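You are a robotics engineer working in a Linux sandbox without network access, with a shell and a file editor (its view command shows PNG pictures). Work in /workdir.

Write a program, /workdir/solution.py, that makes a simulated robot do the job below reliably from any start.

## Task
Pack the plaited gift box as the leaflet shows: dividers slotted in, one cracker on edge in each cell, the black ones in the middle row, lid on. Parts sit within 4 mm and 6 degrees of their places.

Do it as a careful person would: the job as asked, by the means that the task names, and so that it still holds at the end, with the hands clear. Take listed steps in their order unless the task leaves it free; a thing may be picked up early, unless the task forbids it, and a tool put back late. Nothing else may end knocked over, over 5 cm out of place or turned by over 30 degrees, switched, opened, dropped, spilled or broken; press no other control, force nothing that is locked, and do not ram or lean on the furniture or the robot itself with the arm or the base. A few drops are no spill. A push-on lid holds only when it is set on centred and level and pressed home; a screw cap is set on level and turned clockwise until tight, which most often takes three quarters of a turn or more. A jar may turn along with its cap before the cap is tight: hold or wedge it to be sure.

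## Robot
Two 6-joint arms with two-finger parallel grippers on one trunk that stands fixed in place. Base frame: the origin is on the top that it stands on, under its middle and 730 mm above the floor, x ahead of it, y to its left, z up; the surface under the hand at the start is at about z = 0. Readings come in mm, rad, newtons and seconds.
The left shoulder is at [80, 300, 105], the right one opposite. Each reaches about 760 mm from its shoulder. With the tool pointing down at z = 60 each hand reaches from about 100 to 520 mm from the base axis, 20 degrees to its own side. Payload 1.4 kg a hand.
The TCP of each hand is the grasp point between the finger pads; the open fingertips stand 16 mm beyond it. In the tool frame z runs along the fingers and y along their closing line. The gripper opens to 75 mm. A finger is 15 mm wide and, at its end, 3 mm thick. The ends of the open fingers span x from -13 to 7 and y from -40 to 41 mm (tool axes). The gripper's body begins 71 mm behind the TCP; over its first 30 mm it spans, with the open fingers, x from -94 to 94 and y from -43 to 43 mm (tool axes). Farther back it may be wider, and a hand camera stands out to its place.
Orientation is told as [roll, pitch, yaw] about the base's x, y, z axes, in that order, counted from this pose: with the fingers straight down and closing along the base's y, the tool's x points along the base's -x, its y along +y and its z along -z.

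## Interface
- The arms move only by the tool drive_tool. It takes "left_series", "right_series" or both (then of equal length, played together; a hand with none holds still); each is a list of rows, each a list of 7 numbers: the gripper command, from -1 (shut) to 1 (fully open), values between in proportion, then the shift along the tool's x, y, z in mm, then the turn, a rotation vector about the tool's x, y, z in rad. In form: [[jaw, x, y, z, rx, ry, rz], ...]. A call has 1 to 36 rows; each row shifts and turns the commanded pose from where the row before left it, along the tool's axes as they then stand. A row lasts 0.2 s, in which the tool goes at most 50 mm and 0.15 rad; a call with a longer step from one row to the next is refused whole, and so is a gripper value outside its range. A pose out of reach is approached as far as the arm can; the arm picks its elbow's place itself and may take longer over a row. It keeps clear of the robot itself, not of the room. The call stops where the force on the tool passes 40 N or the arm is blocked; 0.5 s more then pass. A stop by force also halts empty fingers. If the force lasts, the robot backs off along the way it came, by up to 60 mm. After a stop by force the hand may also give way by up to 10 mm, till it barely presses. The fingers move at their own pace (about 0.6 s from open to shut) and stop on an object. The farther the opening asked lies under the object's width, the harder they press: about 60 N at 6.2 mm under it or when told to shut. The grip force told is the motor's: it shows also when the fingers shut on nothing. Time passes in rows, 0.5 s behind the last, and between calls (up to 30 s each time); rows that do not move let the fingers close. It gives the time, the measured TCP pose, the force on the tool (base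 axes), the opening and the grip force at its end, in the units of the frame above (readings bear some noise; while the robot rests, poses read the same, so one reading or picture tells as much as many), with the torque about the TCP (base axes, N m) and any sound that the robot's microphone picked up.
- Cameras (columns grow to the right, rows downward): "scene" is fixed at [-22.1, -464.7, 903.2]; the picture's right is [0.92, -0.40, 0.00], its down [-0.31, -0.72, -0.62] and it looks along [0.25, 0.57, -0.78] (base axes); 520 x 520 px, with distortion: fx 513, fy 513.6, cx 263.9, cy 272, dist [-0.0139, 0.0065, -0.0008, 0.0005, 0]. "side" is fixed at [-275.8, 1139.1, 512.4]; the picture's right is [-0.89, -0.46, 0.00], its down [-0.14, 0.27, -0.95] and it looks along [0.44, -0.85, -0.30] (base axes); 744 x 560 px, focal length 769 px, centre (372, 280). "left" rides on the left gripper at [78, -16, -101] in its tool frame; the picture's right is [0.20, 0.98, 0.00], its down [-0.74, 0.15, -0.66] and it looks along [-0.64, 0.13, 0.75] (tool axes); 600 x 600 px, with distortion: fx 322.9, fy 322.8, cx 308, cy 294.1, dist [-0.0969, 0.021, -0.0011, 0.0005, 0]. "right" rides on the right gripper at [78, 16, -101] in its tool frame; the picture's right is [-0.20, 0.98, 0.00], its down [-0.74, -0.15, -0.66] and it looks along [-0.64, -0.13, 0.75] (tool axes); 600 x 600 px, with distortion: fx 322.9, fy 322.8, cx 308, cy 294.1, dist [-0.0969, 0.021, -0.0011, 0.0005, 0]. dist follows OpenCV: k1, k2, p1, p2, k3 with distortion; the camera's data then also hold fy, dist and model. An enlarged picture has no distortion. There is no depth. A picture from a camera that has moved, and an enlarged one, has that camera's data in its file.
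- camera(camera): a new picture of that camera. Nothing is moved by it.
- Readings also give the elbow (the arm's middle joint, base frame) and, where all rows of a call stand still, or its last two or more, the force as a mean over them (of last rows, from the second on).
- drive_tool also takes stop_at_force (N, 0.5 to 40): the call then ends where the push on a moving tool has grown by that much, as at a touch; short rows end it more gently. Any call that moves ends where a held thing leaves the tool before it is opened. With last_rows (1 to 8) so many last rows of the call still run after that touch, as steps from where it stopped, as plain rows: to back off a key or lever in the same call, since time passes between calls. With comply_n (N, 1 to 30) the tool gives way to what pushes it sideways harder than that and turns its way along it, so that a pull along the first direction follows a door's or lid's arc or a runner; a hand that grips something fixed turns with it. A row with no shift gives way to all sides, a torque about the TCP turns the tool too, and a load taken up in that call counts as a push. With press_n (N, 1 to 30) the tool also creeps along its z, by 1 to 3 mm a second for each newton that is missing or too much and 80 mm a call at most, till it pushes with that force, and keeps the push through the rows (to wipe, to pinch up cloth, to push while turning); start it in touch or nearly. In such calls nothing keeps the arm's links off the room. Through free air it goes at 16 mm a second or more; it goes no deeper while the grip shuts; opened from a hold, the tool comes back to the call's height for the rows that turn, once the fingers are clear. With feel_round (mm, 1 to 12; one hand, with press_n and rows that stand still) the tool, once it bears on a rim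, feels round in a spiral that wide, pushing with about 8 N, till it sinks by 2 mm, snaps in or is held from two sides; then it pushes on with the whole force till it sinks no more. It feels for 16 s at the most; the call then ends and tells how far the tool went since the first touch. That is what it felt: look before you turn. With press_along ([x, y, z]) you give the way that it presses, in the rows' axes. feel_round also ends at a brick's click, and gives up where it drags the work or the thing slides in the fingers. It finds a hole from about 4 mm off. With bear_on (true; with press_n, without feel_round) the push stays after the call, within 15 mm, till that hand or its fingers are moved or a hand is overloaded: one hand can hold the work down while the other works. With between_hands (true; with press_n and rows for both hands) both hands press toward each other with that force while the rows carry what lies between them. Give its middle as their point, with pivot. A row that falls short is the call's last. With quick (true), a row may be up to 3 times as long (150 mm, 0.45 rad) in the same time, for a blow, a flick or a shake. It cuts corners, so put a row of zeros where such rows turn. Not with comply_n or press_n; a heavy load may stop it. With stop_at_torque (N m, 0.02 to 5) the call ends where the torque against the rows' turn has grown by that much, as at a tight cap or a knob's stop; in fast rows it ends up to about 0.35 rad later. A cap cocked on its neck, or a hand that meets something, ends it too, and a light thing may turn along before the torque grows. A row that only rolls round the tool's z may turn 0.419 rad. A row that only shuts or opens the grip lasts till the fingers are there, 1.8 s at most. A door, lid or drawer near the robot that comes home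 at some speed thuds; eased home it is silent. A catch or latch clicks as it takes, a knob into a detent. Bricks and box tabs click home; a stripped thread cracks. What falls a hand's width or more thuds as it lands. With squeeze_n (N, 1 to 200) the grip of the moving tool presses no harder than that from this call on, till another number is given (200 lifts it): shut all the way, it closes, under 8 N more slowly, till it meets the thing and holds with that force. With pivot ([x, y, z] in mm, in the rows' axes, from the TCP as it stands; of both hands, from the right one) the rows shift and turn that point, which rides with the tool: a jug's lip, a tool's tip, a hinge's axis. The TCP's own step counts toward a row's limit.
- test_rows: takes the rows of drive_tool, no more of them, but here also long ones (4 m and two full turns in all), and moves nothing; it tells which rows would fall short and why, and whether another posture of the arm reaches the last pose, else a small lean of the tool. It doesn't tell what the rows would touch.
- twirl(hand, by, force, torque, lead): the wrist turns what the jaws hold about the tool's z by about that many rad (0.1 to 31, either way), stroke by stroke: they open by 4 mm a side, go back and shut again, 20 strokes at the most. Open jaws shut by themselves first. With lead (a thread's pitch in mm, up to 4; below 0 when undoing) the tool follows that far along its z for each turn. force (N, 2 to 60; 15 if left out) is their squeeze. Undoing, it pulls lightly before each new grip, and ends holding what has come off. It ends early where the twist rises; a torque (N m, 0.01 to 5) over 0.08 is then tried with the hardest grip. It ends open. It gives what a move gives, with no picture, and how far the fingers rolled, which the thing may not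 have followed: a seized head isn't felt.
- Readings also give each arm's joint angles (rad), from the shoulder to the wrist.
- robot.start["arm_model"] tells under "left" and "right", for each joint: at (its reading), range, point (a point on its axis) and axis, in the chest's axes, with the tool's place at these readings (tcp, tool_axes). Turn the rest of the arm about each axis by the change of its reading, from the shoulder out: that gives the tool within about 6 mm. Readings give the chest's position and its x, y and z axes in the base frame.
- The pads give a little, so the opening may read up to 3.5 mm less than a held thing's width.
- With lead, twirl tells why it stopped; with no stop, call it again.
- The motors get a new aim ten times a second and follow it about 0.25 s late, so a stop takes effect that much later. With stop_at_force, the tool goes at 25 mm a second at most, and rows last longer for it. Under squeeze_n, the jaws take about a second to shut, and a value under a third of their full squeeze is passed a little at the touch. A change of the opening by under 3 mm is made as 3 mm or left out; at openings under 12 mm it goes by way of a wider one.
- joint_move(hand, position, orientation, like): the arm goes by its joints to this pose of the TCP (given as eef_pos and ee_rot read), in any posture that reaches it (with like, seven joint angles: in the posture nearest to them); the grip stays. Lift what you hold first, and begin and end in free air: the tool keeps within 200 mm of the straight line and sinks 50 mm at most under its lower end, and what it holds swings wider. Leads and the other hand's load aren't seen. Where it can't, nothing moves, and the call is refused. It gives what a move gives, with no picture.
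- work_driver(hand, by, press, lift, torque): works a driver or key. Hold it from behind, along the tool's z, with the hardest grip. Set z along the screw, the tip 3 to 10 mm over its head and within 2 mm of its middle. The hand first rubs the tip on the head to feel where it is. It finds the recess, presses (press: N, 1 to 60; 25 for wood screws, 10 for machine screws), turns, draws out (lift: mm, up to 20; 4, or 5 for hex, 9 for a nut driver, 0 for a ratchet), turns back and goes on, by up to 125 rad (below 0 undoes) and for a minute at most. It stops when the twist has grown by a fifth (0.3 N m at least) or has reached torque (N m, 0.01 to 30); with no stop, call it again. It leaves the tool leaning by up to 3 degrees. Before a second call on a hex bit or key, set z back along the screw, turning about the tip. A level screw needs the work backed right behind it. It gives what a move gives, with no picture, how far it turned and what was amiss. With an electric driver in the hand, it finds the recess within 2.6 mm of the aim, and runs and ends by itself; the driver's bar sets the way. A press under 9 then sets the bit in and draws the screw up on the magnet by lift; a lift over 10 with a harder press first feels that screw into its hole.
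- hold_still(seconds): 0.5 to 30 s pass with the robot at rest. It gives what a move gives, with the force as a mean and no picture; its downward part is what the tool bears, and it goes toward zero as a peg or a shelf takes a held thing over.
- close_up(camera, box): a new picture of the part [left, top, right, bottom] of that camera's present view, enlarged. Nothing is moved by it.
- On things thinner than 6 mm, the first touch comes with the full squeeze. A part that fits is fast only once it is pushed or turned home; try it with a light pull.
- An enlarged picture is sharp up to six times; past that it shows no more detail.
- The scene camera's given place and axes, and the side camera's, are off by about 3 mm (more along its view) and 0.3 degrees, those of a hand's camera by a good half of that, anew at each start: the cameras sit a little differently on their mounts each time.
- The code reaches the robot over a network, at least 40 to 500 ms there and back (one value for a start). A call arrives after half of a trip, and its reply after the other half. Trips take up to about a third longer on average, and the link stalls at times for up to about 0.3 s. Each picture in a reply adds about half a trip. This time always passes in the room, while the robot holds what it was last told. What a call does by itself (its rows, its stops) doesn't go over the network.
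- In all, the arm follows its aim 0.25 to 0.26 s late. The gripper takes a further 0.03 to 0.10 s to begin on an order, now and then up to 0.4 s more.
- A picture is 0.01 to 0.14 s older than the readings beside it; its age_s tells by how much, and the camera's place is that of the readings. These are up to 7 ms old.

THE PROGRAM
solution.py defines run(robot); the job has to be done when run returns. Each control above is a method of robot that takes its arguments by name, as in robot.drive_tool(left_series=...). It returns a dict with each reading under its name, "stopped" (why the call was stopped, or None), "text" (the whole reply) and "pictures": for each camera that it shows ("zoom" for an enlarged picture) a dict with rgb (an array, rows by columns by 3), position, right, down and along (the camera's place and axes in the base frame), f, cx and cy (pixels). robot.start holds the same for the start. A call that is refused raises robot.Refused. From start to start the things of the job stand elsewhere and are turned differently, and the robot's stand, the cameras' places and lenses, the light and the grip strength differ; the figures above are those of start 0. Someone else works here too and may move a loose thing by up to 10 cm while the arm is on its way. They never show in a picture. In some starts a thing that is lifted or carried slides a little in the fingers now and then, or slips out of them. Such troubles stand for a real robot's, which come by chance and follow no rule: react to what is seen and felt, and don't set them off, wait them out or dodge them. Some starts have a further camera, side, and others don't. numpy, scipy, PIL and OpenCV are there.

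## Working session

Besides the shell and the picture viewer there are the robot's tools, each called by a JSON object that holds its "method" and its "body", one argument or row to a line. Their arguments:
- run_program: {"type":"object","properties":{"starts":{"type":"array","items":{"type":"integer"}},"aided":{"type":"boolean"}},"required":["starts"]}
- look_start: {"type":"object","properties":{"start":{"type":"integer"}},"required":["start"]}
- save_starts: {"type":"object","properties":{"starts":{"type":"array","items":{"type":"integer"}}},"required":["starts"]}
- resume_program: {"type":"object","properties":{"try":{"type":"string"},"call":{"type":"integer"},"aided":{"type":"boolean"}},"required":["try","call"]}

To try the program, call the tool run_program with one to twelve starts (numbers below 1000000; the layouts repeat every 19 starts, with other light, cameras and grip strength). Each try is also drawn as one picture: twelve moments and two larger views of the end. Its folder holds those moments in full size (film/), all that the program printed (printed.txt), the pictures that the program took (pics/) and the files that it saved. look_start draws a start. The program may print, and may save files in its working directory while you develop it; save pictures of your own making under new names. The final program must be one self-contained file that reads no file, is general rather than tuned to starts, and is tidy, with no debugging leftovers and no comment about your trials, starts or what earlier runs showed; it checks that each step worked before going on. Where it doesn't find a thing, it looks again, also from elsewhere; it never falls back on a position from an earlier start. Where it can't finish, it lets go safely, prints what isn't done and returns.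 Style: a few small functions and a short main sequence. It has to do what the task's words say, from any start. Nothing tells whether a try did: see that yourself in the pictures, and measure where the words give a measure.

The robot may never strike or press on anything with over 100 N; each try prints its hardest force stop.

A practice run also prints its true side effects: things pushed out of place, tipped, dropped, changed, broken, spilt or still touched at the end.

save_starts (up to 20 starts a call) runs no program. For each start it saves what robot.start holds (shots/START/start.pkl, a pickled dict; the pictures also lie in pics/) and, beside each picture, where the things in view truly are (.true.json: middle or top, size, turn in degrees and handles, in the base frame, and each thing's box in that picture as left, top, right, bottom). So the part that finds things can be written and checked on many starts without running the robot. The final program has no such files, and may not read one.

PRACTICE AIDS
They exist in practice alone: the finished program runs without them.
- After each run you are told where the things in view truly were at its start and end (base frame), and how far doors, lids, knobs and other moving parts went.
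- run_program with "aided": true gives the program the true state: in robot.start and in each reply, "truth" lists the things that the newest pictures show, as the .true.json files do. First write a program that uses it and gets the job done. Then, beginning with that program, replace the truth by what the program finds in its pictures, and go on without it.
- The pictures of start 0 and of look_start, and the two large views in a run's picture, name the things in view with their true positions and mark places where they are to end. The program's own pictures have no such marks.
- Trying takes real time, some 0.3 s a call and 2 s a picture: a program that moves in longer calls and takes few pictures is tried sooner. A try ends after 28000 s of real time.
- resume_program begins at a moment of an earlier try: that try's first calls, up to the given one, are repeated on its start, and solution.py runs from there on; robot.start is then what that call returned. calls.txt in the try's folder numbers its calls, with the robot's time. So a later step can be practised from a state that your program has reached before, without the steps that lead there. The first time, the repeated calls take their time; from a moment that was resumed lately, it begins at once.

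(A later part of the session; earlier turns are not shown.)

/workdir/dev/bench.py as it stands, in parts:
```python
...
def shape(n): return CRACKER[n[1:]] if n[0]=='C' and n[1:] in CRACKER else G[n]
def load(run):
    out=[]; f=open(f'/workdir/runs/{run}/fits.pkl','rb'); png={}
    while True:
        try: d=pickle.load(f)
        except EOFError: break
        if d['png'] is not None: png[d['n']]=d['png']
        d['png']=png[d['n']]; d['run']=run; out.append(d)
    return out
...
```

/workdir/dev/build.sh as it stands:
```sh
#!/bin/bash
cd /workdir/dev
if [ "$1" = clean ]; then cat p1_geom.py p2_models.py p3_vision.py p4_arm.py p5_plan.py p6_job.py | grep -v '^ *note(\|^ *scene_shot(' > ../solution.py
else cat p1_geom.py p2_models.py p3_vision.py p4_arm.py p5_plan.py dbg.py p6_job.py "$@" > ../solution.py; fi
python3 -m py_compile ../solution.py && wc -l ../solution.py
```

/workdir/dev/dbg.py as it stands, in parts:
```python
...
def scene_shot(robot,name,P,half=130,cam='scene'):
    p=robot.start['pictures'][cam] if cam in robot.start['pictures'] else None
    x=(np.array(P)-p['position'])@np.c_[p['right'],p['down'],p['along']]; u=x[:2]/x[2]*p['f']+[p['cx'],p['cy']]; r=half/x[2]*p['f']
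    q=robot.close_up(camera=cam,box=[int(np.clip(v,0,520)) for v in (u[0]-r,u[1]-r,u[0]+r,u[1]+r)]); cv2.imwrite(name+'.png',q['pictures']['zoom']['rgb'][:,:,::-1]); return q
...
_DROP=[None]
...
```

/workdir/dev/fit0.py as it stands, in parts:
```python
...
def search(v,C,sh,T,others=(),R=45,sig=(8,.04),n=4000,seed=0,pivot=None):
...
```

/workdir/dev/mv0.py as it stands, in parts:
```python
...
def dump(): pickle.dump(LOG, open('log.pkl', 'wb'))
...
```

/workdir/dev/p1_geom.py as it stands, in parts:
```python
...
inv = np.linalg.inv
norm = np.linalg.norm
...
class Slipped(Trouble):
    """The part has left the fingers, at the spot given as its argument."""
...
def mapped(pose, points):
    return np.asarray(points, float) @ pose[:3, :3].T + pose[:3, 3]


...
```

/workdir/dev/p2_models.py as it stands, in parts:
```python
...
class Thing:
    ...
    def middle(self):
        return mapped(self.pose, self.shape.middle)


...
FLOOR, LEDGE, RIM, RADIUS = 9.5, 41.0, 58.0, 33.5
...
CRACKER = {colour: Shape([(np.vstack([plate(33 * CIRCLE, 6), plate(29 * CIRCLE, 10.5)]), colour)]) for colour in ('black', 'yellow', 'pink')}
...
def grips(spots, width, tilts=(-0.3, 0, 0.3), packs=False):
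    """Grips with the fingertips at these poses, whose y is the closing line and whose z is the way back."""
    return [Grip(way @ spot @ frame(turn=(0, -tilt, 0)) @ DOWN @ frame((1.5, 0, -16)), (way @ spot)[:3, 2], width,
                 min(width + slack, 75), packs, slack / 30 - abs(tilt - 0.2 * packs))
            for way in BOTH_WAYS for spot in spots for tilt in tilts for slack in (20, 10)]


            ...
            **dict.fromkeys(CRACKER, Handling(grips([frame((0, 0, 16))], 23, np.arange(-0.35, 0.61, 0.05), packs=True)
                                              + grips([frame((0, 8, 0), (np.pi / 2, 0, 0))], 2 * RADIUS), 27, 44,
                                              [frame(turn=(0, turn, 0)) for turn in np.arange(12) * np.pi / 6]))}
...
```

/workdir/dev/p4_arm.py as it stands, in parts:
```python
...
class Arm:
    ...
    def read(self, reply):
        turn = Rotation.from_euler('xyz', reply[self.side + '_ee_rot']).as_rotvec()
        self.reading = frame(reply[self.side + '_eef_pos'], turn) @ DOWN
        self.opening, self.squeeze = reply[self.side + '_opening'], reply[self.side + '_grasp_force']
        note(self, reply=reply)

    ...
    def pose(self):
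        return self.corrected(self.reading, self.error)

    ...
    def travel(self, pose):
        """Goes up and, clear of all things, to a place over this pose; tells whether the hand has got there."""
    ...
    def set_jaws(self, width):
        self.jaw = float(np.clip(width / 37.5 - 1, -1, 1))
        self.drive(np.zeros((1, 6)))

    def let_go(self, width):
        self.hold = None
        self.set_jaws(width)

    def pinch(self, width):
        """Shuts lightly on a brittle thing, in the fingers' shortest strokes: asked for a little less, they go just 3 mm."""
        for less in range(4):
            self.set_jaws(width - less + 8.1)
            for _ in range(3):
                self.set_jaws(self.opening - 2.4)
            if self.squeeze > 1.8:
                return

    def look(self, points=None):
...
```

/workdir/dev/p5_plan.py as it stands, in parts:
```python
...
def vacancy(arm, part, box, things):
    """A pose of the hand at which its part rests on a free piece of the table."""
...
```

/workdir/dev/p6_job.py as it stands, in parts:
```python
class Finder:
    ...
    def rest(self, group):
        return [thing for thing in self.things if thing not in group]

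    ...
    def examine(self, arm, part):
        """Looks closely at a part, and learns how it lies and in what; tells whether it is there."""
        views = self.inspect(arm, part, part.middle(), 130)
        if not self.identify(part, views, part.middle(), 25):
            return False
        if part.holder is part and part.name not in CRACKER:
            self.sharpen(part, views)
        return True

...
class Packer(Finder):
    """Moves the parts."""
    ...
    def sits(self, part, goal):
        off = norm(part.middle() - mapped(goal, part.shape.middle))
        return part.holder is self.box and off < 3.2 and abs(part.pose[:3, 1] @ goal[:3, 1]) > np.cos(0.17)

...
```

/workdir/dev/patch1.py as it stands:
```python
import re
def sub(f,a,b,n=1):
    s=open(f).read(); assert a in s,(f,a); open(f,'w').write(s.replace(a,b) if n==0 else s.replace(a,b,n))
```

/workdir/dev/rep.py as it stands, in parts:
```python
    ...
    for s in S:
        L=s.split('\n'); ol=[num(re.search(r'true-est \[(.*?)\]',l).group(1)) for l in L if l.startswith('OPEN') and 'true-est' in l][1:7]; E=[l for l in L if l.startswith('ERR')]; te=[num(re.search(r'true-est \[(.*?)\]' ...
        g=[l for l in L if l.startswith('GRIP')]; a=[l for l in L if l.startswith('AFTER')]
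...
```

{"method": "run_program", "body": {
  "starts": [130,137,145],
  "aided": true
}}

```text
start 130: the program ran to its end; ended at 1237 s after 780 calls; force stops 0; side effects: none; picture: runs/053_start130/film.png
truly, at the start (base frame, mm): plaited lid middle [420.0, -230.0, 36.0], turned -90.0 degrees; long cream divider middle [385.0, 186.0, 27.0], turned -93.0 degrees; long cream divider middle [423.0, 184.0, 27.0], turned -93.0 degrees; short brown divider middle [347.0, 188.0, 27.0], turned -93.0 degrees; black fried cracker middle [172.0, 220.0, 38.0], turned -112.0 degrees; yellow fried cracker middle [224.0, 199.0, 38.0], turned -112.0 degrees; pink fried cracker middle [276.0, 178.0, 38.0], turned -112.0 degrees; pink fried cracker middle [206.0, -266.0, 38.0], turned -70.0 degrees; black fried cracker middle [258.0, -247.0, 38.0], turned -70.0 degrees; yellow fried cracker middle [311.0, -227.0, 38.0], turned -70.0 degrees; clear lid middle [395.0, 390.0, 13.0], turned -90.0 degrees; slotted block middle [385.0, 186.0, 9.0], turned -93.0 degrees; cooling stand middle [258.0, -247.0, 17.0], turned -70.0 degrees; orange crank wheel middle [258.0, 345.0, 23.0], turned -90.0 degrees; white gear middle [270.0, 440.0, 6.0], turned -90.0 degrees; cooling stand middle [224.0, 199.0, 17.0], turned -112.0 degrees
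truly, at the end (base frame, mm): plaited lid middle [241.0, -32.0, 78.0], turned -90.0 degrees; long cream divider middle [258.0, -32.0, 32.0], turned -90.0 degrees; long cream divider middle [223.0, -32.0, 32.0], turned -90.0 degrees; short brown divider middle [240.0, -32.0, 32.0], turned 0.0 degrees; black fried cracker middle [240.0, 8.0, 44.0], turned -90.0 degrees; yellow fried cracker middle [275.0, 8.0, 44.0], turned -90.0 degrees; pink fried cracker middle [205.0, 7.0, 44.0], turned -90.0 degrees; pink fried cracker middle [205.0, -71.0, 44.0], turned 90.0 degrees; black fried cracker middle [240.0, -72.0, 44.0], turned 90.0 degrees; yellow fried cracker middle [275.0, -74.0, 44.0], turned 90.0 degrees; plaited gift box middle [240.0, -31.0, 32.0], turned -90.0 degrees; leaflet middle [589.0, -30.0, 133.0], turned -90.0 degrees; cooling stand middle [224.0, 199.0, 17.0], turned -112.0 degrees; cooling stand middle [258.0, -247.0, 17.0], turned -70.0 degrees; slotted block middle [384.0, 186.0, 9.0], turned -92.0 degrees; orange crank wheel middle [258.0, 345.0, 23.0], turned -90.0 degrees
yellow off [ 2.9  2.  -0.4] box; pink off [ 2.4 -2.4 -0.2] box;

start 137: the program ran to its end; ended at 1401 s after 729 calls; force stops 0; side effects: none; picture: runs/053_start137/film.png
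truly, at the start (base frame, mm): plaited lid middle [468.0, -190.0, 36.0], turned -91.0 degrees; long cream divider middle [449.0, 171.0, 27.0], turned -76.0 degrees; long cream divider middle [486.0, 180.0, 27.0], turned -76.0 degrees; short brown divider middle [412.0, 162.0, 27.0], turned -76.0 degrees; black fried cracker middle [146.0, 217.0, 38.0], turned -103.0 degrees; yellow fried cracker middle [201.0, 205.0, 38.0], turned -103.0 degrees; pink fried cracker middle [256.0, 192.0, 38.0], turned -103.0 degrees; pink fried cracker middle [249.0, -229.0, 38.0], turned -71.0 degrees; black fried cracker middle [302.0, -211.0, 38.0], turned -71.0 degrees; yellow fried cracker middle [355.0, -193.0, 38.0], turned -71.0 degrees; cooling stand middle [302.0, -211.0, 17.0], turned -71.0 degrees; orange crank wheel middle [308.0, 395.0, 23.0], turned -90.0 degrees; slotted block middle [449.0, 171.0, 9.0], turned -76.0 degrees; clear lid middle [445.0, 440.0, 13.0], turned -90.0 degrees; brass bush middle [235.0, 420.0, 5.0], turned -90.0 degrees; white gear middle [320.0, 490.0, 6.0], turned -90.0 degrees
truly, at the end (base frame, mm): plaited lid middle [468.0, -190.0, 36.0], turned -91.0 degrees; long cream divider middle [307.0, 19.0, 32.0], turned -90.0 degrees; long cream divider middle [271.0, 19.0, 32.0], turned -90.0 degrees; short brown divider middle [289.0, 19.0, 32.0], turned 0.0 degrees; black fried cracker middle [290.0, 58.0, 43.0], turned -90.0 degrees; yellow fried cracker middle [177.0, 214.0, 46.0], turned -109.0 degrees; pink fried cracker middle [256.0, 192.0, 38.0], turned -103.0 degrees; pink fried cracker middle [249.0, -229.0, 38.0], turned -71.0 degrees; black fried cracker middle [289.0, -20.0, 43.0], turned 90.0 degrees; yellow fried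 cracker middle [355.0, -193.0, 38.0], turned -71.0 degrees
yellow slip@220,199,168; yellow the fingers shut on nothing; yellow the fingers shut on nothing; yellow the fingers shut on nothing; yellow the fingers shut on nothing; yellow the fingers shut on nothing; yellow the fingers shut on nothing; yellow the fingers shut on nothing; Stopped: the fingers shut on nothing. Not packed: yellow, yellow, pink, pink, lid

start 145: the program ran to its end; ended at 1192 s after 797 calls; force stops 0; side effects: none; picture: runs/053_start145/film.png
truly, at the start (base frame, mm): plaited lid middle [446.0, -273.0, 36.0], turned -101.0 degrees; long cream divider middle [463.0, 43.0, 27.0], turned -80.0 degrees; long cream divider middle [500.0, 50.0, 27.0], turned -80.0 degrees; short brown divider middle [425.0, 36.0, 27.0], turned -80.0 degrees; black fried cracker middle [228.0, 155.0, 38.0], turned -76.0 degrees; yellow fried cracker middle [282.0, 168.0, 38.0], turned -76.0 degrees; pink fried cracker middle [336.0, 182.0, 38.0], turned -76.0 degrees; pink fried cracker middle [181.0, -328.0, 38.0], turned -72.0 degrees; black fried cracker middle [235.0, -311.0, 38.0], turned -72.0 degrees; yellow fried cracker middle [288.0, -294.0, 38.0], turned -72.0 degrees; clear lid middle [445.0, 340.0, 13.0], turned -90.0 degrees; orange crank wheel middle [308.0, 295.0, 23.0], turned -90.0 degrees; white gear middle [320.0, 390.0, 6.0], turned -90.0 degrees; brass bush middle [235.0, 320.0, 5.0], turned -90.0 degrees; cooling stand middle [282.0, 168.0, 17.0], turned -76.0 degrees; cooling stand middle [235.0, -311.0, 17.0], turned -72.0 degrees
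truly, at the end (base frame, mm): plaited lid middle [292.0, -81.0, 78.0], turned -90.0 degrees; long cream divider middle [309.0, -80.0, 32.0], turned -90.0 degrees; long cream divider middle [274.0, -80.0, 32.0], turned -90.0 degrees; short brown divider middle [292.0, -80.0, 32.0], turned 0.0 degrees; black fried cracker middle [292.0, -43.0, 44.0], turned -90.0 degrees; yellow fried cracker middle [326.0, -41.0, 44.0], turned -90.0 degrees; pink fried cracker middle [256.0, -43.0, 44.0], turned -90.0 degrees; pink fried cracker middle [254.0, -123.0, 44.0], turned 91.0 degrees; black fried cracker middle [289.0, -124.0, 44.0], turned 91.0 degrees; yellow fried cracker middle [326.0, -122.0, 44.0], turned 90.0 degrees
pink off [-5.9  1.9 -0.3] box;
```

```bash
cd /workdir; grep -n "TROUBLE\|FOUND\|^==\|GRIP" runs/053_start137/log.txt | sed -n 12,30p | cut -c1-200; awk '/TROUBLE yellow slip/{f=1} f&&/GRIP/{g=1} g{print; if(++n>18) exit}' runs/053_start137/log.txt | cut -c1-170; grep "FOUND" runs/053_start130/log.txt runs/053_start145/log.txt | cut -d: -f2 | cut -c1-150
```

```text
660:FOUND black h[130, 132, 134] in box at [  0.5 -39.7  42.5] z-row [ -0.   8. 100.] true-est [-0.7 -0.5  0.6] y0 t90 | bl0.37 bl-0.26 bo0.35 bo-0.16 bo-0.27
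661:== yellow left True [ 0.2  0.  -1. ] 43 [204.3 205.4  38.5] [0. 0. 1.]
692:GRIP [ 0.5  0.6 -1.6 -0.2  0.1 -0. ] mount [ 0.7 -1.9  1.1] 68
700:TROUBLE yellow slip@220,199,168
716:FOUND yellow h[142, 143, 144] in yellow at [-96.6 189.8  22. ] z-row [49. 87. -0.] true-est [-2.3 28.9  0.1] y-19 t180 | ye0.74 ye0.47 st-0.22 st0.58 st0.38 st-0.37 bo-0.30 bo-0.18 bo-0.43 bo-0.37
741:FOUND yellow h[146, 148, 150] in yellow at [-110.4  191.9   45.4] z-row [  3. 100.   6.] true-est [-0.4  0.4  3.5] y-19 t180 | ye0.72 ye-0.83 st0.49 st0.28 st-0.52
742:== yellow left False [-0. -1. -0.] 75 [182.6 211.1  45.4] [ 0.1 -0.   1. ]
779:GRIP [-1.2  0.2 -1.6 -0.1 -0.3  0.1] mount [ 0.8 -2.   1.1] 100
799:TROUBLE yellow the fingers shut on nothing
815:FOUND yellow h[158, 159, 160] in yellow at [-104.2  193.5   31. ] z-row [32. 45. 83.] true-est [ 5.6 13.6  8.5] y-19 t180 | ye0.56 ye0.41 st-0.19 st0.43 st0.19 st-0.48 bo-0.32 bo-0.31 bo-0.43 bo-0
840:FOUND yellow h[162, 164, 166] in yellow at [-110.9  195.2   45.4] z-row [  6. 100.   3.] true-est [1.1 0.5 0.3] y-19 t180 | ye0.69 ye-0.89 st-0.26 st0.43 st0.24 st-0.50
841:== yellow left False [-0. -1. -0.] 75 [182.1 214.4  45.4] [0.1 0.  1. ]
878:GRIP [1.1 0.  1.  0.5 0.2 0. ] mount [ 1.2 -2.   0.5] 132
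898:TROUBLE yellow the fingers shut on nothing
914:FOUND yellow h[174, 175, 176] in yellow at [-102.2  194.8   30.3] z-row [22. 94. 24.] true-est [-5.5 16.   7.4] y-19 t180 | ye0.60 ye0.43 st-0.15 st0.48 st0.25 st-0.47 bo-0.34 bo-0.30 bo-0.43 bo-0
939:FOUND yellow h[178, 180, 182] in yellow at [-110.4  193.7   46.4] z-row [12. 99.  8.] true-est [ 1.  -0.7  1.7] y-19 t180 | ye0.82 ye-0.81 st-0.19 st0.56 st0.26 st-0.48
940:== yellow left False [-0. -1. -0.] 75 [182.6 212.9  46.4] [ 0.1 -0.   1. ]
987:GRIP [0.2 0.  0.3 0.1 0.1 0.3] mount [ 1.6 -2.  -0.1] 168
1007:TROUBLE yellow the fingers shut on nothing
GRIP [-1.2  0.2 -1.6 -0.1 -0.3  0.1] mount [ 0.8 -2.   1.1] 100
  l t658 n1 sum [0. 0. 0.] at [180.8 209.7  55.1] F [0.0, 0.1, 0.3] op 74.5 0.0  
  l t659 n1 sum [0. 0. 0.] at [180.8 209.7  55.1] F [0.2, 0.2, 0.2] op 74.5 0.1  
  l t660 n1 sum [0. 0. 0.] at [180.8 209.7  55.1] F [0.3, 0.8, 0.3] op 74.5 0.0  
  l t662 n1 sum [0. 0. 0.] at [180.8 209.8  55.1] F [-0.3, 0.2, 0.6] op 74.5 0.1  
  l t663 n1 sum [0. 0. 0.] at [180.8 209.8  55. ] F [-0.4, -0.5, -1.0] op 74.5 0.0  
  l t664 n1 sum [0. 0. 0.] at [180.8 209.8  55. ] F [-0.1, 0.6, 0.6] op 74.5 0.1  
  l t665 n1 sum [0. 0. 0.] at [180.8 209.8  55. ] F [1.3, -0.5, 0.8] op 74.5 0.0  
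  l t666 n1 sum [0. 0. 0.] at [180.7 209.8  55. ] F [0.3, -0.4, -0.3] op 74.5 0.0  
  l t667 n1 sum [0. 0. 0.] at [180.7 209.8  55. ] F [-0.3, 0.7, 0.9] op 74.5 0.0  
  l t668 n1 sum [0. 0. 0.] at [180.7 209.8  55. ] F [0.7, 0.1, 0.1] op 74.5 0.1  
  l t669 n1 sum [0. 0. 0.] at [180.7 209.8  55. ] F [0.4, 1.1, -0.5] op 74.5 0.0  
  l t670 n1 sum [0. 0. 0.] at [180.7 209.8  54.9] F [0.1, 0.1, 0.9] op 74.5 0.0  
  l t671 n1 sum [0. 0. 0.] at [180.7 209.8  54.9] F [0.0, 0.7, 0.5] op 74.5 0.1  
  l t672 n1 sum [0. 0. 0.] at [180.7 209.8  54.9] F [0.3, 0.2, 0.2] op 74.5 0.1  
  l t673 n1 sum [0. 0. 0.] at [180.7 209.8  54.9] F [0.7, 0.7, -0.8] op 74.5 0.1  
  l t674 n1 sum [0. 0. 0.] at [180.7 209.8  54.9] F [0.3, -0.2, 0.0] op 74.5 0.2  
SLACK 74.5 0.0
  l t678 n1 sum [0. 0. 0.] at [180.6 209.8  54.9] F [-0.4, 0.3, -0.2] op 74.5 0.0  
FOUND black h[100, 102, 104] in box at [ 0.6 38.3 42.8] z-row [ -0.   2. 100.] true-est [-0.7 -0.6  0.2] y0 t90 | bl0.40 bl-0.36 bo0.39 bo-0.15 bo-0.3
FOUND black h[129, 131, 133] in box at [  1.4 -40.7  42.6] z-row [  0.   7. 100.] true-est [ 0.3 -1.4  0.5] y0 t90 | bl0.37 bl-0.46 bo0.34 bo-0.22 bo-
FOUND yellow h[158, 160, 162] in box at [36.9 37.5 42.6] z-row [  0.   3. 100.] true-est [ 0.4 -0.9  0.4] y0 t90 | ye0.32 ye-0.12 bo0.30
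FOUND yellow h[187, 189, 191] in box at [33.8 40.8 43. ] z-row [ -0.  -6. 100.] true-est [1.8 1.2 0. ] y0 t90 | ye0.21 ye-0.32 bo0.19
FOUND yellow h[216, 218, 220] in box at [ 35.  -42.   42.2] z-row [  0.  -1. 100.] true-est [1.  0.1 0.8] y0 t90 | ye0.24 ye-0.09 bo0.23
FOUND pink h[246, 248, 250] in box at [-34.5  38.5  42.5] z-row [ -0.   1. 100.] true-est [ 0.5 -0.5  1.5] y0 t90 | pi0.39 pi-0.10 bo0.39
FOUND pink h[275, 277, 279] in box at [-37.3 -42.7  42.8] z-row [  0.   2. 100.] true-est [-0.7  2.3  1.2] y0 t90 | pi0.40 pi-0.03 bo0.38
FOUND pink h[304, 306, 308] in box at [-37.1 -40.1  42.5] z-row [  0.   5. 100.] true-est [-0.1  2.1  0.4] y0 t90 | pi0.40 pi-0.03 bo0.38
FOUND black h[141, 143, 145] in box at [ 1.7 39.3 42.7] z-row [  0.   5. 100.] true-est [ 1.3 -0.7  0.3] y0 t90 | bl0.41 bl-0.64 bo0.40 bo-0.11 bo-0.2
FOUND black h[173, 175, 177] in box at [ -1.5 -42.8  42.7] z-row [ 0. 13. 99.] true-est [ 0.1 -0.4  0.4] y1 t90 | bl0.38 bl-2.44 bo0.35 bo-0.19 bo-0.1
FOUND yellow h[202, 204, 206] in box at [34.7 42.4 43.1] z-row [ -0.  -4. 100.] true-est [2.4 0.1 0.9] y0 t90 | ye0.16 ye-0.10 bo0.15
FOUND yellow h[231, 233, 235] in box at [ 34.  -41.1  42.5] z-row [  0.  -2. 100.] true-est [-0.1  1.   0.5] y0 t90 | ye0.22 ye-0.09 bo0.20
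FOUND pink h[260, 262, 264] in box at [-34.5  39.8  43. ] z-row [  0.   5. 100.] true-est [ 1.8 -0.5  0. ] y0 t90 | pi0.36 pi-0.07 bo0.36
FOUND pink h[289, 291, 293] in box at [-33.2 -34.3  42.7] z-row [ 0. 14. 99.] true-est [1.7 0.3 0.2] y0 t90 | pi0.37 pi-0.06 bo0.35
FOUND pink h[321, 323, 325] in box at [-36.6 -40.4  42.5] z-row [-0. 11. 99.] true-est [ 1.6 -0.3  0.6] y1 t90 | pi0.34 pi-0.05 bo0.32
```

```bash
cd /workdir; cat > dev/an2.py <<'EOF'
from bench import *
import re,glob
num=lambda s:np.array([float(x) for x in s.split()])
R=[]
for fn in sorted(sum([glob.glob(f'/workdir/runs/{p}/log.txt') for p in sys.argv[1:]],[])):
    run=fn.split('/')[-2]; txt=open(fn).read()
    if 'true-est' not in txt: continue
    F={}; f=open(fn.replace('log.txt','fits.pkl'),'rb')
    while True:
        try: d=pickle.load(f)
        except EOFError: break
        d['png']=None; F.setdefault(d['n'],d)
    for s in txt.split('\n== ')[1:]:
        L=s.split('\n'); name,side=L[0].split()[:2]
        if name not in CRACKER: continue
        E=[(i,l) for i,l in enumerate(L) if l.startswith('ERR') and 'true-est' in l]
        if len(E)<10 or not E[-1][1].startswith('ERR 0'): continue
        te=np.array([num(re.search(r'true-est \[(.*?)\]',l).group(1)) for _,l in E]); i=E[-1][0]
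        n=int([l for l in L[:i] if l.startswith('   fit')][-1].split()[1]); d=F[n]
        P=[p for nm,_,p in d['others'] if nm==name and norm(p[:2,3]-d['group'][0][2][:2,3])<90]
        if len(P)!=1: continue
        P=P[0]; cam=mapped(inv(P),d['pose'][:3,3]); sg=np.sign(cam[0]); ang=np.degrees(np.arctan2(abs(cam[0]),cam[2]))
        g=[j for j,l in enumerate(L) if l.startswith('GRIP')]
        if not g: continue
        gr=num(re.search(r'\[(.*?)\]',L[g[0]]).group(1)); src=[l for l in L[:g[0]] if l.startswith('   fit')][-1].split()[2]
        est=num(re.search(r'\[(.*?)\]',E[-1][1]).group(1))
        R.append((run,name,side,src,sg*te[:5,0].mean(),sg*te[-4:,0].mean(),te[-4:,1].mean(),te[:5,2].mean(),te[-2:,2].mean(),sg*est[0],est[2],ang,gr[0],gr[2],np.sign((d['pose'][:3,3]-P[:3,3])@(P[:3,3]-d['group'][0][2][:3,3])*1.0)))
pickle.dump(R,open('/tmp/R.pkl','wb'))
A=np.array([r[4:] for r in R]); print(len(R),'cols: xhigh xlow y zhigh zlow estx estz ang gx gz outer'); print(A.mean(0)); print(A.std(0)); print(np.corrcoef(A.T)[1])
for key in (1,2,3):
    for v in sorted({r[key] for r in R}): a=np.array([r[4:] for r in R if r[key]==v]); print(v,len(a),a[:,:5].mean(0),a[:,:5].std(0))
for lo,hi in((0,15),(15,30),(30,42),(42,50),(50,90)):
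    a=A[(A[:,7]>=lo)&(A[:,7]<hi)]
    if len(a): print(lo,len(a),a[:,:5].mean(0),a[:,:5].std(0))
EOF
cd dev; PYTHONPATH=.:$PYTHONPATH python3 an2.py '03*' '04*' '053*'
```

```text
79 cols: xhigh xlow y zhigh zlow estx estz ang gx gz outer
[ 0.08 -0.03 -0.    0.55  0.6   0.11  0.38 42.24 -0.08 -0.2   0.59]
[1.37 1.28 0.51 1.5  1.4  0.53 1.2  5.16 0.86 1.17 0.8 ]
[ 0.88  1.    0.09  0.2   0.16  0.21 -0.02  0.32  0.03 -0.03 -0.14]
black 29 [0.43 0.34 0.16 1.06 1.01] [0.96 0.9  0.42 0.96 0.97]
pink 23 [-0.46 -0.55 -0.05  0.11  0.53] [1.56 1.51 0.5  1.82 1.43]
yellow 27 [ 0.17 -0.   -0.14  0.38  0.24] [1.42 1.26 0.56 1.53 1.63]
left 19 [-0.74 -0.88 -0.12  0.44  0.32] [1.55 1.45 0.49 1.66 1.63]
right 60 [0.34 0.23 0.03 0.58 0.69] [1.19 1.08 0.51 1.45 1.3 ]
box 3 [ 0.8   0.41 -0.27  0.59  0.87] [0.69 0.52 0.46 1.03 0.24]
stand 76 [ 0.05 -0.05  0.01  0.55  0.59] [1.38 1.29 0.51 1.52 1.42]
0 1 [-0.52 -2.52  0.95 -6.26 -3.05] [0. 0. 0. 0. 0.]
15 1 [-2.34 -2.38 -0.23  1.06  1.2 ] [0. 0. 0. 0. 0.]
30 54 [ 0.11 -0.06  0.06  0.72  0.7 ] [1.33 1.21 0.53 1.36 1.4 ]
42 16 [ 0.16 -0.06 -0.22  0.27  0.32] [1.44 1.33 0.34 1.28 1.34]
50 7 [ 0.15  0.87 -0.12  0.79  0.99] [1.31 0.78 0.44 0.68 0.66]
```

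```bash
cd /workdir; cat > solution.py <<'EOF'
def run(robot):
    for side in ('left','right'):
        def go(w):
            r=robot.drive_tool(**{side+'_series':[[max(-1,min(1,w/37.5-1)),0,0,0,0,0,0]]}); return r[side+'_opening']
        out=[]
        for d in (2.4,2.6,2.8,2.95):
            o=go(75); L=[o]
            for _ in range(4): o=go(o-d); L.append(o)
            out.append((d,L))
        for w in (72,71,70,60,50):
            go(40); o=go(w); L=[o]
            for _ in range(3): o=go(o-2.4); L.append(o)
            out.append((w,L))
        print(out)
EOF
```

```text
(no output)
```

{"method": "run_program", "body": {
  "starts": [137]
}}

```text
start 137: the program ran to its end; ended at 120 s after 90 calls; force stops 0; side effects: none; picture: runs/054_start137/film.png
truly, at the start (base frame, mm): plaited lid middle [468.0, -190.0, 36.0], turned -91.0 degrees; long cream divider middle [449.0, 171.0, 27.0], turned -76.0 degrees; long cream divider middle [486.0, 180.0, 27.0], turned -76.0 degrees; short brown divider middle [412.0, 162.0, 27.0], turned -76.0 degrees; black fried cracker middle [146.0, 217.0, 38.0], turned -103.0 degrees; yellow fried cracker middle [201.0, 205.0, 38.0], turned -103.0 degrees; pink fried cracker middle [256.0, 192.0, 38.0], turned -103.0 degrees; pink fried cracker middle [249.0, -229.0, 38.0], turned -71.0 degrees; black fried cracker middle [302.0, -211.0, 38.0], turned -71.0 degrees; yellow fried cracker middle [355.0, -193.0, 38.0], turned -71.0 degrees; cooling stand middle [302.0, -211.0, 17.0], turned -71.0 degrees; orange crank wheel middle [308.0, 395.0, 23.0], turned -90.0 degrees; slotted block middle [449.0, 171.0, 9.0], turned -76.0 degrees; clear lid middle [445.0, 440.0, 13.0], turned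 -90.0 degrees; brass bush middle [235.0, 420.0, 5.0], turned -90.0 degrees; white gear middle [320.0, 490.0, 6.0], turned -90.0 degrees
truly, at the end (base frame, mm): plaited lid middle [468.0, -190.0, 36.0], turned -91.0 degrees; long cream divider middle [449.0, 171.0, 27.0], turned -76.0 degrees; long cream divider middle [486.0, 180.0, 27.0], turned -76.0 degrees; short brown divider middle [412.0, 162.0, 27.0], turned -76.0 degrees; black fried cracker middle [146.0, 217.0, 38.0], turned -103.0 degrees; yellow fried cracker middle [201.0, 205.0, 38.0], turned -103.0 degrees; pink fried cracker middle [256.0, 192.0, 38.0], turned -103.0 degrees; pink fried cracker middle [249.0, -229.0, 38.0], turned -71.0 degrees; black fried cracker middle [302.0, -211.0, 38.0], turned -71.0 degrees; yellow fried cracker middle [355.0, -193.0, 38.0], turned -71.0 degrees; orange crank wheel middle [308.0, 395.0, 23.0], turned -90.0 degrees; cooling stand middle [302.0, -211.0, 17.0], turned -71.0 degrees; slotted block middle [449.0, 171.0, 9.0], turned -76.0 degrees; clear lid middle [445.0, 440.0, 13.0], turned -90.0 degrees; brass bush middle [235.0, 420.0, 5.0], turned -90.0 degrees; white gear middle [320.0, 490.0, 6.0], turned -90.0 degrees
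[(2.4, [74.9, 74.9, 74.9, 74.9, 74.9]), (2.6, [74.9, 71.8, 69.2, 66.1, 63.1]), (2.8, [74.9, 71.8, 69.2, 66.1, 63.1]), (2.95, [74.9, 71.8, 69.2, 66.1, 63.1]), (72, [71.8, 69.2, 66.1, 63.1]), (71, [71.1, 68.0, 65.0, 61.9]), (70, [69.9, 66.9, 63.8, 61.2]), (60, [60.0, 57.0, 54.0, 50.9]), (50, [50.2, 47.1, 44.1, 41.0])]
[(2.4, [74.9, 74.9, 74.9, 74.9, 74.9]), (2.6, [74.9, 71.8, 69.2, 66.1, 63.1]), (2.8, [74.9, 71.8, 69.2, 66.1, 63.1]), (2.95, [74.9, 71.8, 69.2, 66.1, 63.1]), (72, [71.8, 69.2, 66.1, 63.1]), (71, [71.1, 68.0, 65.0, 61.9]), (70, [69.9, 66.9, 63.8, 61.2]), (60, [60.0, 57.0, 54.0, 50.9]), (50, [50.2, 47.1, 44.1, 41.0])]
```

```bash
cd /workdir/dev
cat > /tmp/p.py <<'EOF'
from patch1 import sub
f='p4_arm.py'
sub(f,'''        for less in range(4):
            self.set_jaws(width - less + 8.1)
            for _ in range(3):
                self.set_jaws(self.opening - 2.4)
            if self.squeeze > 1.8:
                return
''','''        wide, strokes = self.opening, 3 if width < 60 else 1
        for less in range(6):
            self.set_jaws(width - 0.9 - less + 3 * strokes)
            for _ in range(strokes):
                self.set_jaws(self.opening - 2.4)
            if self.squeeze > 1.8:
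                return
            self.set_jaws(wide)
''')
f='p2_models.py'
sub(f,"for slack in (20, 10)]","for slack in (20, 11.5)]")
sub(f,"(np.pi / 2, 0, 0))], 2 * RADIUS)","(np.pi / 2, 0, 0))], 69)")
f='p6_job.py'
sub(f,'''        off = norm(part.middle() - mapped(goal, part.shape.middle))
        return part.holder is self.box and off < 3.2 and abs(part.pose[:3, 1] @ goal[:3, 1]) > np.cos(0.17)''',
'''        off = (mapped(inv(goal), part.middle()) - part.shape.middle) / (2.7, 3.5, 3.5)
        return part.holder is self.box and norm(off) < 1 and abs(part.pose[:3, 1] @ goal[:3, 1]) > np.cos(0.17)''')
sub(f,"part.middle(), 25)","part.middle(), 30)")
EOF
PYTHONPATH=. python3 /tmp/p.py
cat > x_drop.py <<'EOF'
# every listed step: the part is dropped once
_place=Packer.place
def _p2(self,arm,part,goal):
    if not getattr(part,'dropped',False):
        part.dropped=True; rng=np.random.default_rng(int(abs(self.robot.start['left_eef_pos'][0])*10+len(self.packed)))
        mode=MODES[rng.integers(len(MODES))]
        if mode=='table':
            arm.travel(vacancy(arm,part,self.box,self.rest([part]))); P=arm.pose()[:3,3]
            arm.let_go(arm.opening+10); raise Slipped(P)
        if mode=='way': _DROP[0]=int(rng.integers(2,14))
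    return _place(self,arm,part,goal)
Packer.place=_p2
_pack=Packer.pack
def _k2(self,name,place):
    try: _pack(self,name,place); print(name,'ok.')
    except Hopeless as e:
        print(name,'FAILED',e); scene_shot(self.robot,'fail%d'%len(self.packed),self.box.pose[:3,3],300); raise
Packer.pack=_k2
EOF
echo "STEPS=STEPS[3:4]; MODES=['table']" > /tmp/sc.py; ./build.sh x_drop.py /tmp/sc.py
```

```text
1465 ../solution.py
```

{"method": "run_program", "body": {
  "starts": [131,133,134,135],
  "aided": true
}}

```text
start 131: the program ran to its end; ended at 519 s after 328 calls; force stops 0; side effects: none; picture: runs/055_start131/film.png
truly, at the start (base frame, mm): plaited lid middle [441.0, -96.0, 36.0], turned -96.0 degrees; long cream divider middle [449.0, 204.0, 27.0], turned -99.0 degrees; long cream divider middle [486.0, 199.0, 27.0], turned -99.0 degrees; short brown divider middle [411.0, 210.0, 27.0], turned -99.0 degrees; black fried cracker middle [180.0, 247.0, 38.0], turned -93.0 degrees; yellow fried cracker middle [236.0, 244.0, 38.0], turned -93.0 degrees; pink fried cracker middle [292.0, 241.0, 38.0], turned -93.0 degrees; pink fried cracker middle [173.0, -175.0, 38.0], turned -93.0 degrees; black fried cracker middle [228.0, -178.0, 38.0], turned -93.0 degrees; yellow fried cracker middle [284.0, -181.0, 38.0], turned -93.0 degrees; slotted block middle [449.0, 204.0, 9.0], turned -99.0 degrees; orange crank wheel middle [308.0, 395.0, 23.0], turned -90.0 degrees; clear lid middle [445.0, 440.0, 13.0], turned -90.0 degrees; cooling stand middle [236.0, 244.0, 17.0], turned -93.0 degrees; brass bush middle [235.0, 420.0, 5.0], turned -90.0 degrees; cooling stand middle [228.0, -178.0, 17.0], turned -93.0 degrees
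truly, at the end (base frame, mm): plaited lid middle [441.0, -96.0, 36.0], turned -96.0 degrees; long cream divider middle [449.0, 204.0, 27.0], turned -99.0 degrees; long cream divider middle [486.0, 199.0, 27.0], turned -99.0 degrees; short brown divider middle [411.0, 210.0, 27.0], turned -99.0 degrees; black fried cracker middle [289.0, 61.0, 44.0], turned 90.0 degrees; yellow fried cracker middle [236.0, 244.0, 38.0], turned -93.0 degrees; pink fried cracker middle [292.0, 241.0, 38.0], turned -93.0 degrees; pink fried cracker middle [173.0, -175.0, 38.0], turned -93.0 degrees; black fried cracker middle [228.0, -178.0, 38.0], turned -93.0 degrees; yellow fried cracker middle [284.0, -181.0, 38.0], turned -93.0 degrees
black slip@150,115,154; black off [ 8.6 -0.8 -0.2] box; black off [-3.7 -1.  -0.9] box; black ok.

start 133: the program ran to its end; ended at 761 s after 395 calls; force stops 0; side effects: none; picture: runs/055_start133/film.png
truly, at the start (base frame, mm): plaited lid middle [433.0, -148.0, 36.0], turned -78.0 degrees; long cream divider middle [449.0, 294.0, 27.0], turned -95.0 degrees; long cream divider middle [487.0, 290.0, 27.0], turned -95.0 degrees; short brown divider middle [411.0, 297.0, 27.0], turned -95.0 degrees; black fried cracker middle [149.0, 237.0, 38.0], turned -73.0 degrees; yellow fried cracker middle [202.0, 254.0, 38.0], turned -73.0 degrees; pink fried cracker middle [255.0, 271.0, 38.0], turned -73.0 degrees; pink fried cracker middle [134.0, -159.0, 38.0], turned -60.0 degrees; black fried cracker middle [183.0, -131.0, 38.0], turned -60.0 degrees; yellow fried cracker middle [231.0, -102.0, 38.0], turned -60.0 degrees; slotted block middle [449.0, 294.0, 9.0], turned -95.0 degrees; orange crank wheel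 middle [308.0, 445.0, 23.0], turned -90.0 degrees; cooling stand middle [202.0, 254.0, 17.0], turned -73.0 degrees; clear lid middle [445.0, 490.0, 13.0], turned -90.0 degrees; brass bush middle [235.0, 470.0, 5.0], turned -90.0 degrees; plaited gift box middle [290.0, 70.0, 32.0], turned -90.0 degrees
truly, at the end (base frame, mm): plaited lid middle [433.0, -148.0, 36.0], turned -78.0 degrees; long cream divider middle [449.0, 294.0, 27.0], turned -95.0 degrees; long cream divider middle [487.0, 290.0, 27.0], turned -95.0 degrees; short brown divider middle [411.0, 297.0, 27.0], turned -95.0 degrees; black fried cracker middle [289.0, 111.0, 44.0], turned 91.0 degrees; yellow fried cracker middle [203.0, 255.0, 39.0], turned -73.0 degrees; pink fried cracker middle [256.0, 271.0, 39.0], turned -73.0 degrees; pink fried cracker middle [134.0, -159.0, 38.0], turned -60.0 degrees; black fried cracker middle [183.0, -131.0, 38.0], turned -60.0 degrees; yellow fried cracker middle [231.0, -102.0, 38.0], turned -60.0 degrees
black slip@161,222,105; black slip@151,104,152; black off [ 5.4 -0.5 -0.2] box; black off [-5.5 -2.  -0.3] box; black ok.

start 134: the program ran to its end; ended at 911 s after 421 calls; force stops 0; side effects: gf black0 broken; picture: runs/055_start134/film.png
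truly, at the start (base frame, mm): plaited lid middle [448.0, -90.0, 36.0], turned -80.0 degrees; long cream divider middle [439.0, 143.0, 27.0], turned -94.0 degrees; long cream divider middle [477.0, 141.0, 27.0], turned -94.0 degrees; short brown divider middle [401.0, 145.0, 27.0], turned -94.0 degrees; black fried cracker middle [176.0, 124.0, 38.0], turned -53.0 degrees; yellow fried cracker middle [221.0, 158.0, 38.0], turned -53.0 degrees; pink fried cracker middle [266.0, 191.0, 38.0], turned -53.0 degrees; pink fried cracker middle [190.0, -185.0, 38.0], turned -116.0 degrees; black fried cracker middle [240.0, -210.0, 38.0], turned -116.0 degrees; yellow fried cracker middle [290.0, -235.0, 38.0], turned -116.0 degrees; orange crank wheel middle [308.0, 345.0, 23.0], turned -90.0 degrees; clear lid middle [445.0, 390.0, 13.0], turned -90.0 degrees; slotted block middle [439.0, 143.0, 9.0], turned -94.0 degrees; white gear middle [320.0, 440.0, 6.0], turned -90.0 degrees; cooling stand middle [240.0, -210.0, 17.0], turned -116.0 degrees; brass bush middle [235.0, 370.0, 5.0], turned -90.0 degrees
truly, at the end (base frame, mm): plaited lid middle [448.0, -90.0, 36.0], turned -80.0 degrees; long cream divider middle [439.0, 143.0, 27.0], turned -94.0 degrees; long cream divider middle [477.0, 141.0, 27.0], turned -94.0 degrees; short brown divider middle [401.0, 145.0, 27.0], turned -94.0 degrees; black fried cracker middle [-8000.0, -950.0, -60730.0], turned -90.0 degrees; yellow fried cracker middle [221.0, 158.0, 38.0], turned -53.0 degrees; pink fried cracker middle [266.0, 191.0, 38.0], turned -53.0 degrees; pink fried cracker middle [190.0, -185.0, 38.0], turned -116.0 degrees; black fried cracker middle [240.0, -210.0, 38.0], turned -116.0 degrees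; yellow fried cracker middle [290.0, -235.0, 38.0], turned -116.0 degrees
black slip@449,-260,153; black the fingers shut on nothing; black the fingers shut on nothing; black the fingers shut on nothing; black the hand does not get there; black the fingers shut on nothing; black the fingers shut on nothing; black the fingers shut on nothing; black FAILED the fingers shut on nothing
Stopped: the fingers shut on nothing. Not packed: black

start 135: the program ran to its end; ended at 907 s after 380 calls; force stops 0; side effects: gf black0 broken; picture: runs/055_start135/film.png
truly, at the start (base frame, mm): plaited lid middle [457.0, -212.0, 36.0], turned -92.0 degrees; long cream divider middle [461.0, 15.0, 27.0], turned -84.0 degrees; long cream divider middle [499.0, 19.0, 27.0], turned -84.0 degrees; short brown divider middle [423.0, 11.0, 27.0], turned -84.0 degrees; black fried cracker middle [239.0, 162.0, 38.0], turned -104.0 degrees; yellow fried cracker middle [293.0, 148.0, 38.0], turned -104.0 degrees; pink fried cracker middle [348.0, 135.0, 38.0], turned -104.0 degrees; pink fried cracker middle [225.0, -293.0, 38.0], turned -71.0 degrees; black fried cracker middle [278.0, -276.0, 38.0], turned -71.0 degrees; yellow fried cracker middle [332.0, -258.0, 38.0], turned -71.0 degrees; clear lid middle [445.0, 340.0, 13.0], turned -90.0 degrees; orange crank wheel middle [308.0, 295.0, 23.0], turned -90.0 degrees; white gear middle [320.0, 390.0, 6.0], turned -90.0 degrees; cooling stand middle [278.0, -276.0, 17.0], turned -71.0 degrees; brass bush middle [235.0, 320.0, 5.0], turned -90.0 degrees; cooling stand middle [293.0, 148.0, 17.0], turned -104.0 degrees
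truly, at the end (base frame, mm): plaited lid middle [457.0, -212.0, 36.0], turned -92.0 degrees; long cream divider middle [461.0, 15.0, 27.0], turned -84.0 degrees; long cream divider middle [499.0, 19.0, 27.0], turned -84.0 degrees; short brown divider middle [423.0, 11.0, 27.0], turned -84.0 degrees; black fried cracker middle [-8000.0, -1000.0, -60730.0], turned -151.0 degrees; yellow fried cracker middle [293.0, 148.0, 38.0], turned -104.0 degrees; pink fried cracker middle [348.0, 135.0, 38.0], turned -104.0 degrees; pink fried cracker middle [225.0, -293.0, 38.0], turned -71.0 degrees; black fried cracker middle [278.0, -276.0, 38.0], turned -71.0 degrees; yellow fried cracker middle [332.0, -258.0, 38.0], turned -71.0 degrees
black slip@149,80,161; black the hand is held up; black slip@156,78,72; black the fingers shut on nothing; black the hand does not get there; black the hand is held up; black the fingers shut on nothing; black the fingers shut on nothing; black FAILED the fingers shut on nothing
Stopped: the fingers shut on nothing. Not packed: black
```

```bash
cd /workdir; cat > dev/brief.sh <<'EOF'
#!/bin/bash
grep "TROUBLE\|FOUND\|^==\|GRIP\|SHARP\|AFTER\|AGAIN\|^      T \|FORCED\|stopped\|block" /workdir/runs/$1/log.txt | grep -v "fit \|scan\|^\[" | sed 's/ | .*//; s/mount.*//; s/  */ /g' | cut -c1-150 | awk '/TROUBLE/{f=1} f' | head -${2:-30}
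EOF
chmod +x dev/brief.sh; for s in 131 134 135; do echo "--- $s"; dev/brief.sh 055_start$s 22; done
```

```text
--- 131
TROUBLE black slip@150,115,154
 T black(-135,152,12)y-180 t180
FOUND black h[11, 12, 13] in black at [-134.9 151.1 10.5] z-row [ 0. 100. 0.] true-est [-0.9 1.5 -0.2] y0 t180
FOUND black h[15, 17, 19] in black at [-133.3 150.3 10.5] z-row [ 0. 100. 0.] true-est [-0.8 1.5 2.3] y0 t180
== black left False [-0. -1. -0.] 75 [160.3 165.5 10.5] [ 0. -0. 1.]
GRIP [ 0.8 -0.4 0.5 -0.1 0.1 -0. ] 
== black right True [ 0.4 0. -0.9] 43 [355.9 10.2 197.6] [-0.4 -0.3 0.9]
GRIP [-0.7 0. -1.1 -0.2 0.1 0.2] 
AGAIN
 T black(-1,31,44)y90 t90
FOUND black h[69, 71, 73] in box at [-0.7 31.6 42.8] z-row [ -0. 4. 100.] true-est [ 0.6 -0.3 1.3] y0 t90
TROUBLE black off [ 8.6 -0.8 -0.2] box
== black right True [-0.3 0. -1. ] 43 [292.9 46.8 42.8] [-0. 0. 1.]
GRIP [ 0.6 -0.5 -1.1 -0. 0.2 -0. ] 
 T black(0,43,45)y91 t92
 T black(-1,43,43)y90 t90
FOUND black h[98, 100, 102] in box at [-0.8 44. 42.1] z-row [ -0. 6. 100.] true-est [ 1. -0.1 0.9] y0 t90
TROUBLE black off [-3.7 -1. -0.9] box
== black right True [-0.3 0. -0.9] 43 [292.8 59.1 42.1] [-0.1 0. 1. ]
GRIP [ 0.7 -0.7 -1.3 0.1 0.1 0. ] 
 r t446 n3 sum [-19.1 -5.1 -52.5] at [291.8 49.4 163.2] F [-1.5, -2.3, -1.5] op 22.8 3.2 stopped in row 3 (right hand): the held thing left the tool; 
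 T black(-1,41,45)y90 t91
--- 134
TROUBLE black slip@449,-260,153
 T black(170,-258,34)y-97 t102
FOUND black h[10, 11, 12] in black at [ 173.2 -259.7 31.8] z-row [ -5. -15. 99.] true-est [1.6 2.8 2.8] y-7 t102
FOUND black h[13, 14, 15] in black at [ 172.3 -259. 32.2] z-row [ 12. -23. 97.] true-est [1.4 1.7 2.1] y-7 t102
== black right True [-0.3 0. -1. ] 43 [ 460.3 -280.8 32.2] [-0.2 -0.1 1. ]
GRIP [-0.9 -0.8 -0.8 -0.1 0. 0.1] 
 r t194 n1 sum [0. 0. 0.] at [ 450.1 -286.1 61.3] F [1.5, 0.8, 0.0] op 22.6 0.0 stopped in row 1 (right hand): the held thing left the tool; the comma
TROUBLE black the fingers shut on nothing
 T black(-8290,-920,-60730)y-90 t103
FOUND black h[23, 24, 25] in black at [ 166.3 -255.9 10.5] z-row [ -0. 100. 0.] 
FOUND black h[26, 27, 28] in black at [ 165.3 -253.6 10.5] z-row [ -0. 100. 0.] 
== black right False [-0. -1. -0.] 75 [ 453.4 -275.5 10.5] [-0. 0. 1.]
GRIP [ 0.2 -0. -3.9 -0. -0.2 0. ] 
TROUBLE black the fingers shut on nothing
FOUND black h[36, 37, 38] in black at [ 166. -250.3 10.5] z-row [ 0. 100. 0.] 
FOUND black h[39, 40, 41] in black at [ 164.7 -250.5 10.5] z-row [ -0. 100. 0.] 
== black right False [-0.3 -1. -0. ] 75 [ 452.7 -272.4 10.5] [-0. 0. 1.]
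GRIP [-0.8 -0.8 0.7 0.4 -0.5 0.3] 
TROUBLE black the fingers shut on nothing
FOUND black h[51, 52, 53] in black at [ 166.5 -252. 10.5] z-row [ 0. 100. 0.] 
FOUND black h[54, 55, 56] in black at [ 164.2 -251. 10.5] z-row [ -0. 100. 0.] 
== black right False [-0.3 -1. -0. ] 75 [ 452.2 -272.8 10.5] [-0. 0. 1.]
--- 135
TROUBLE black slip@149,80,161
 T black(-144,160,34)y-151 t90
FOUND black h[10, 11, 12] in black at [-142.7 157.4 31.7] z-row [ -7. 5. 100.] true-est [-0.2 3. 2.2] y29 t90
 T slotted(171,95,9)y-84 t0
FOUND black h[13, 14, 15] in black at [-143.2 157.8 35.1] z-row [-44. 53. 73.] true-est [ 1.5 1.3 -1.6] y29 t90
== black right True [ 0.2 0. -1. ] 43 [148.5 80.8 35.1] [ 0.3 -0.4 0.8]
 T black(-143,161,33)y-151 t90
 T black(-144,164,34)y-151 t95
 T black(-147,169,33)y-151 t105
TROUBLE black the hand is held up
 T black(-143,161,34)y-152 t90
FOUND black h[23, 24, 25] in black at [-141.3 157.7 32. ] z-row [-16. 3. 99.] true-est [-0.4 3.8 1.8] y28 t90
FOUND black h[26, 27, 28] in black at [-142.5 160.2 36.2] z-row [26. 37. 89.] true-est [-0.7 0.1 -2.3] y28 t90
== black right True [ 0.2 0. -1. ] 43 [149.2 83.2 36.2] [ 0.4 -0.2 0.9]
GRIP [-0.2 -0.8 3.2 0.4 -0.2 0.4] 
TROUBLE black slip@156,78,72
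 T black(-8290,-920,-60730)y-151 t72
FOUND black h[38, 39, 40] in black at [-150. 164.5 10.5] z-row [ -0. 100. 0.] 
FOUND black h[41, 42, 43] in black at [-150.3 164. 10.5] z-row [ -0. 100. 0.] 
== black left False [-0. -1. -0.] 75 [141.4 87. 10.5] [0. 0. 1.]
GRIP [ 0.1 0.5 -7.2 -0.3 -0.5 0.2] 
TROUBLE black the fingers shut on nothing
```

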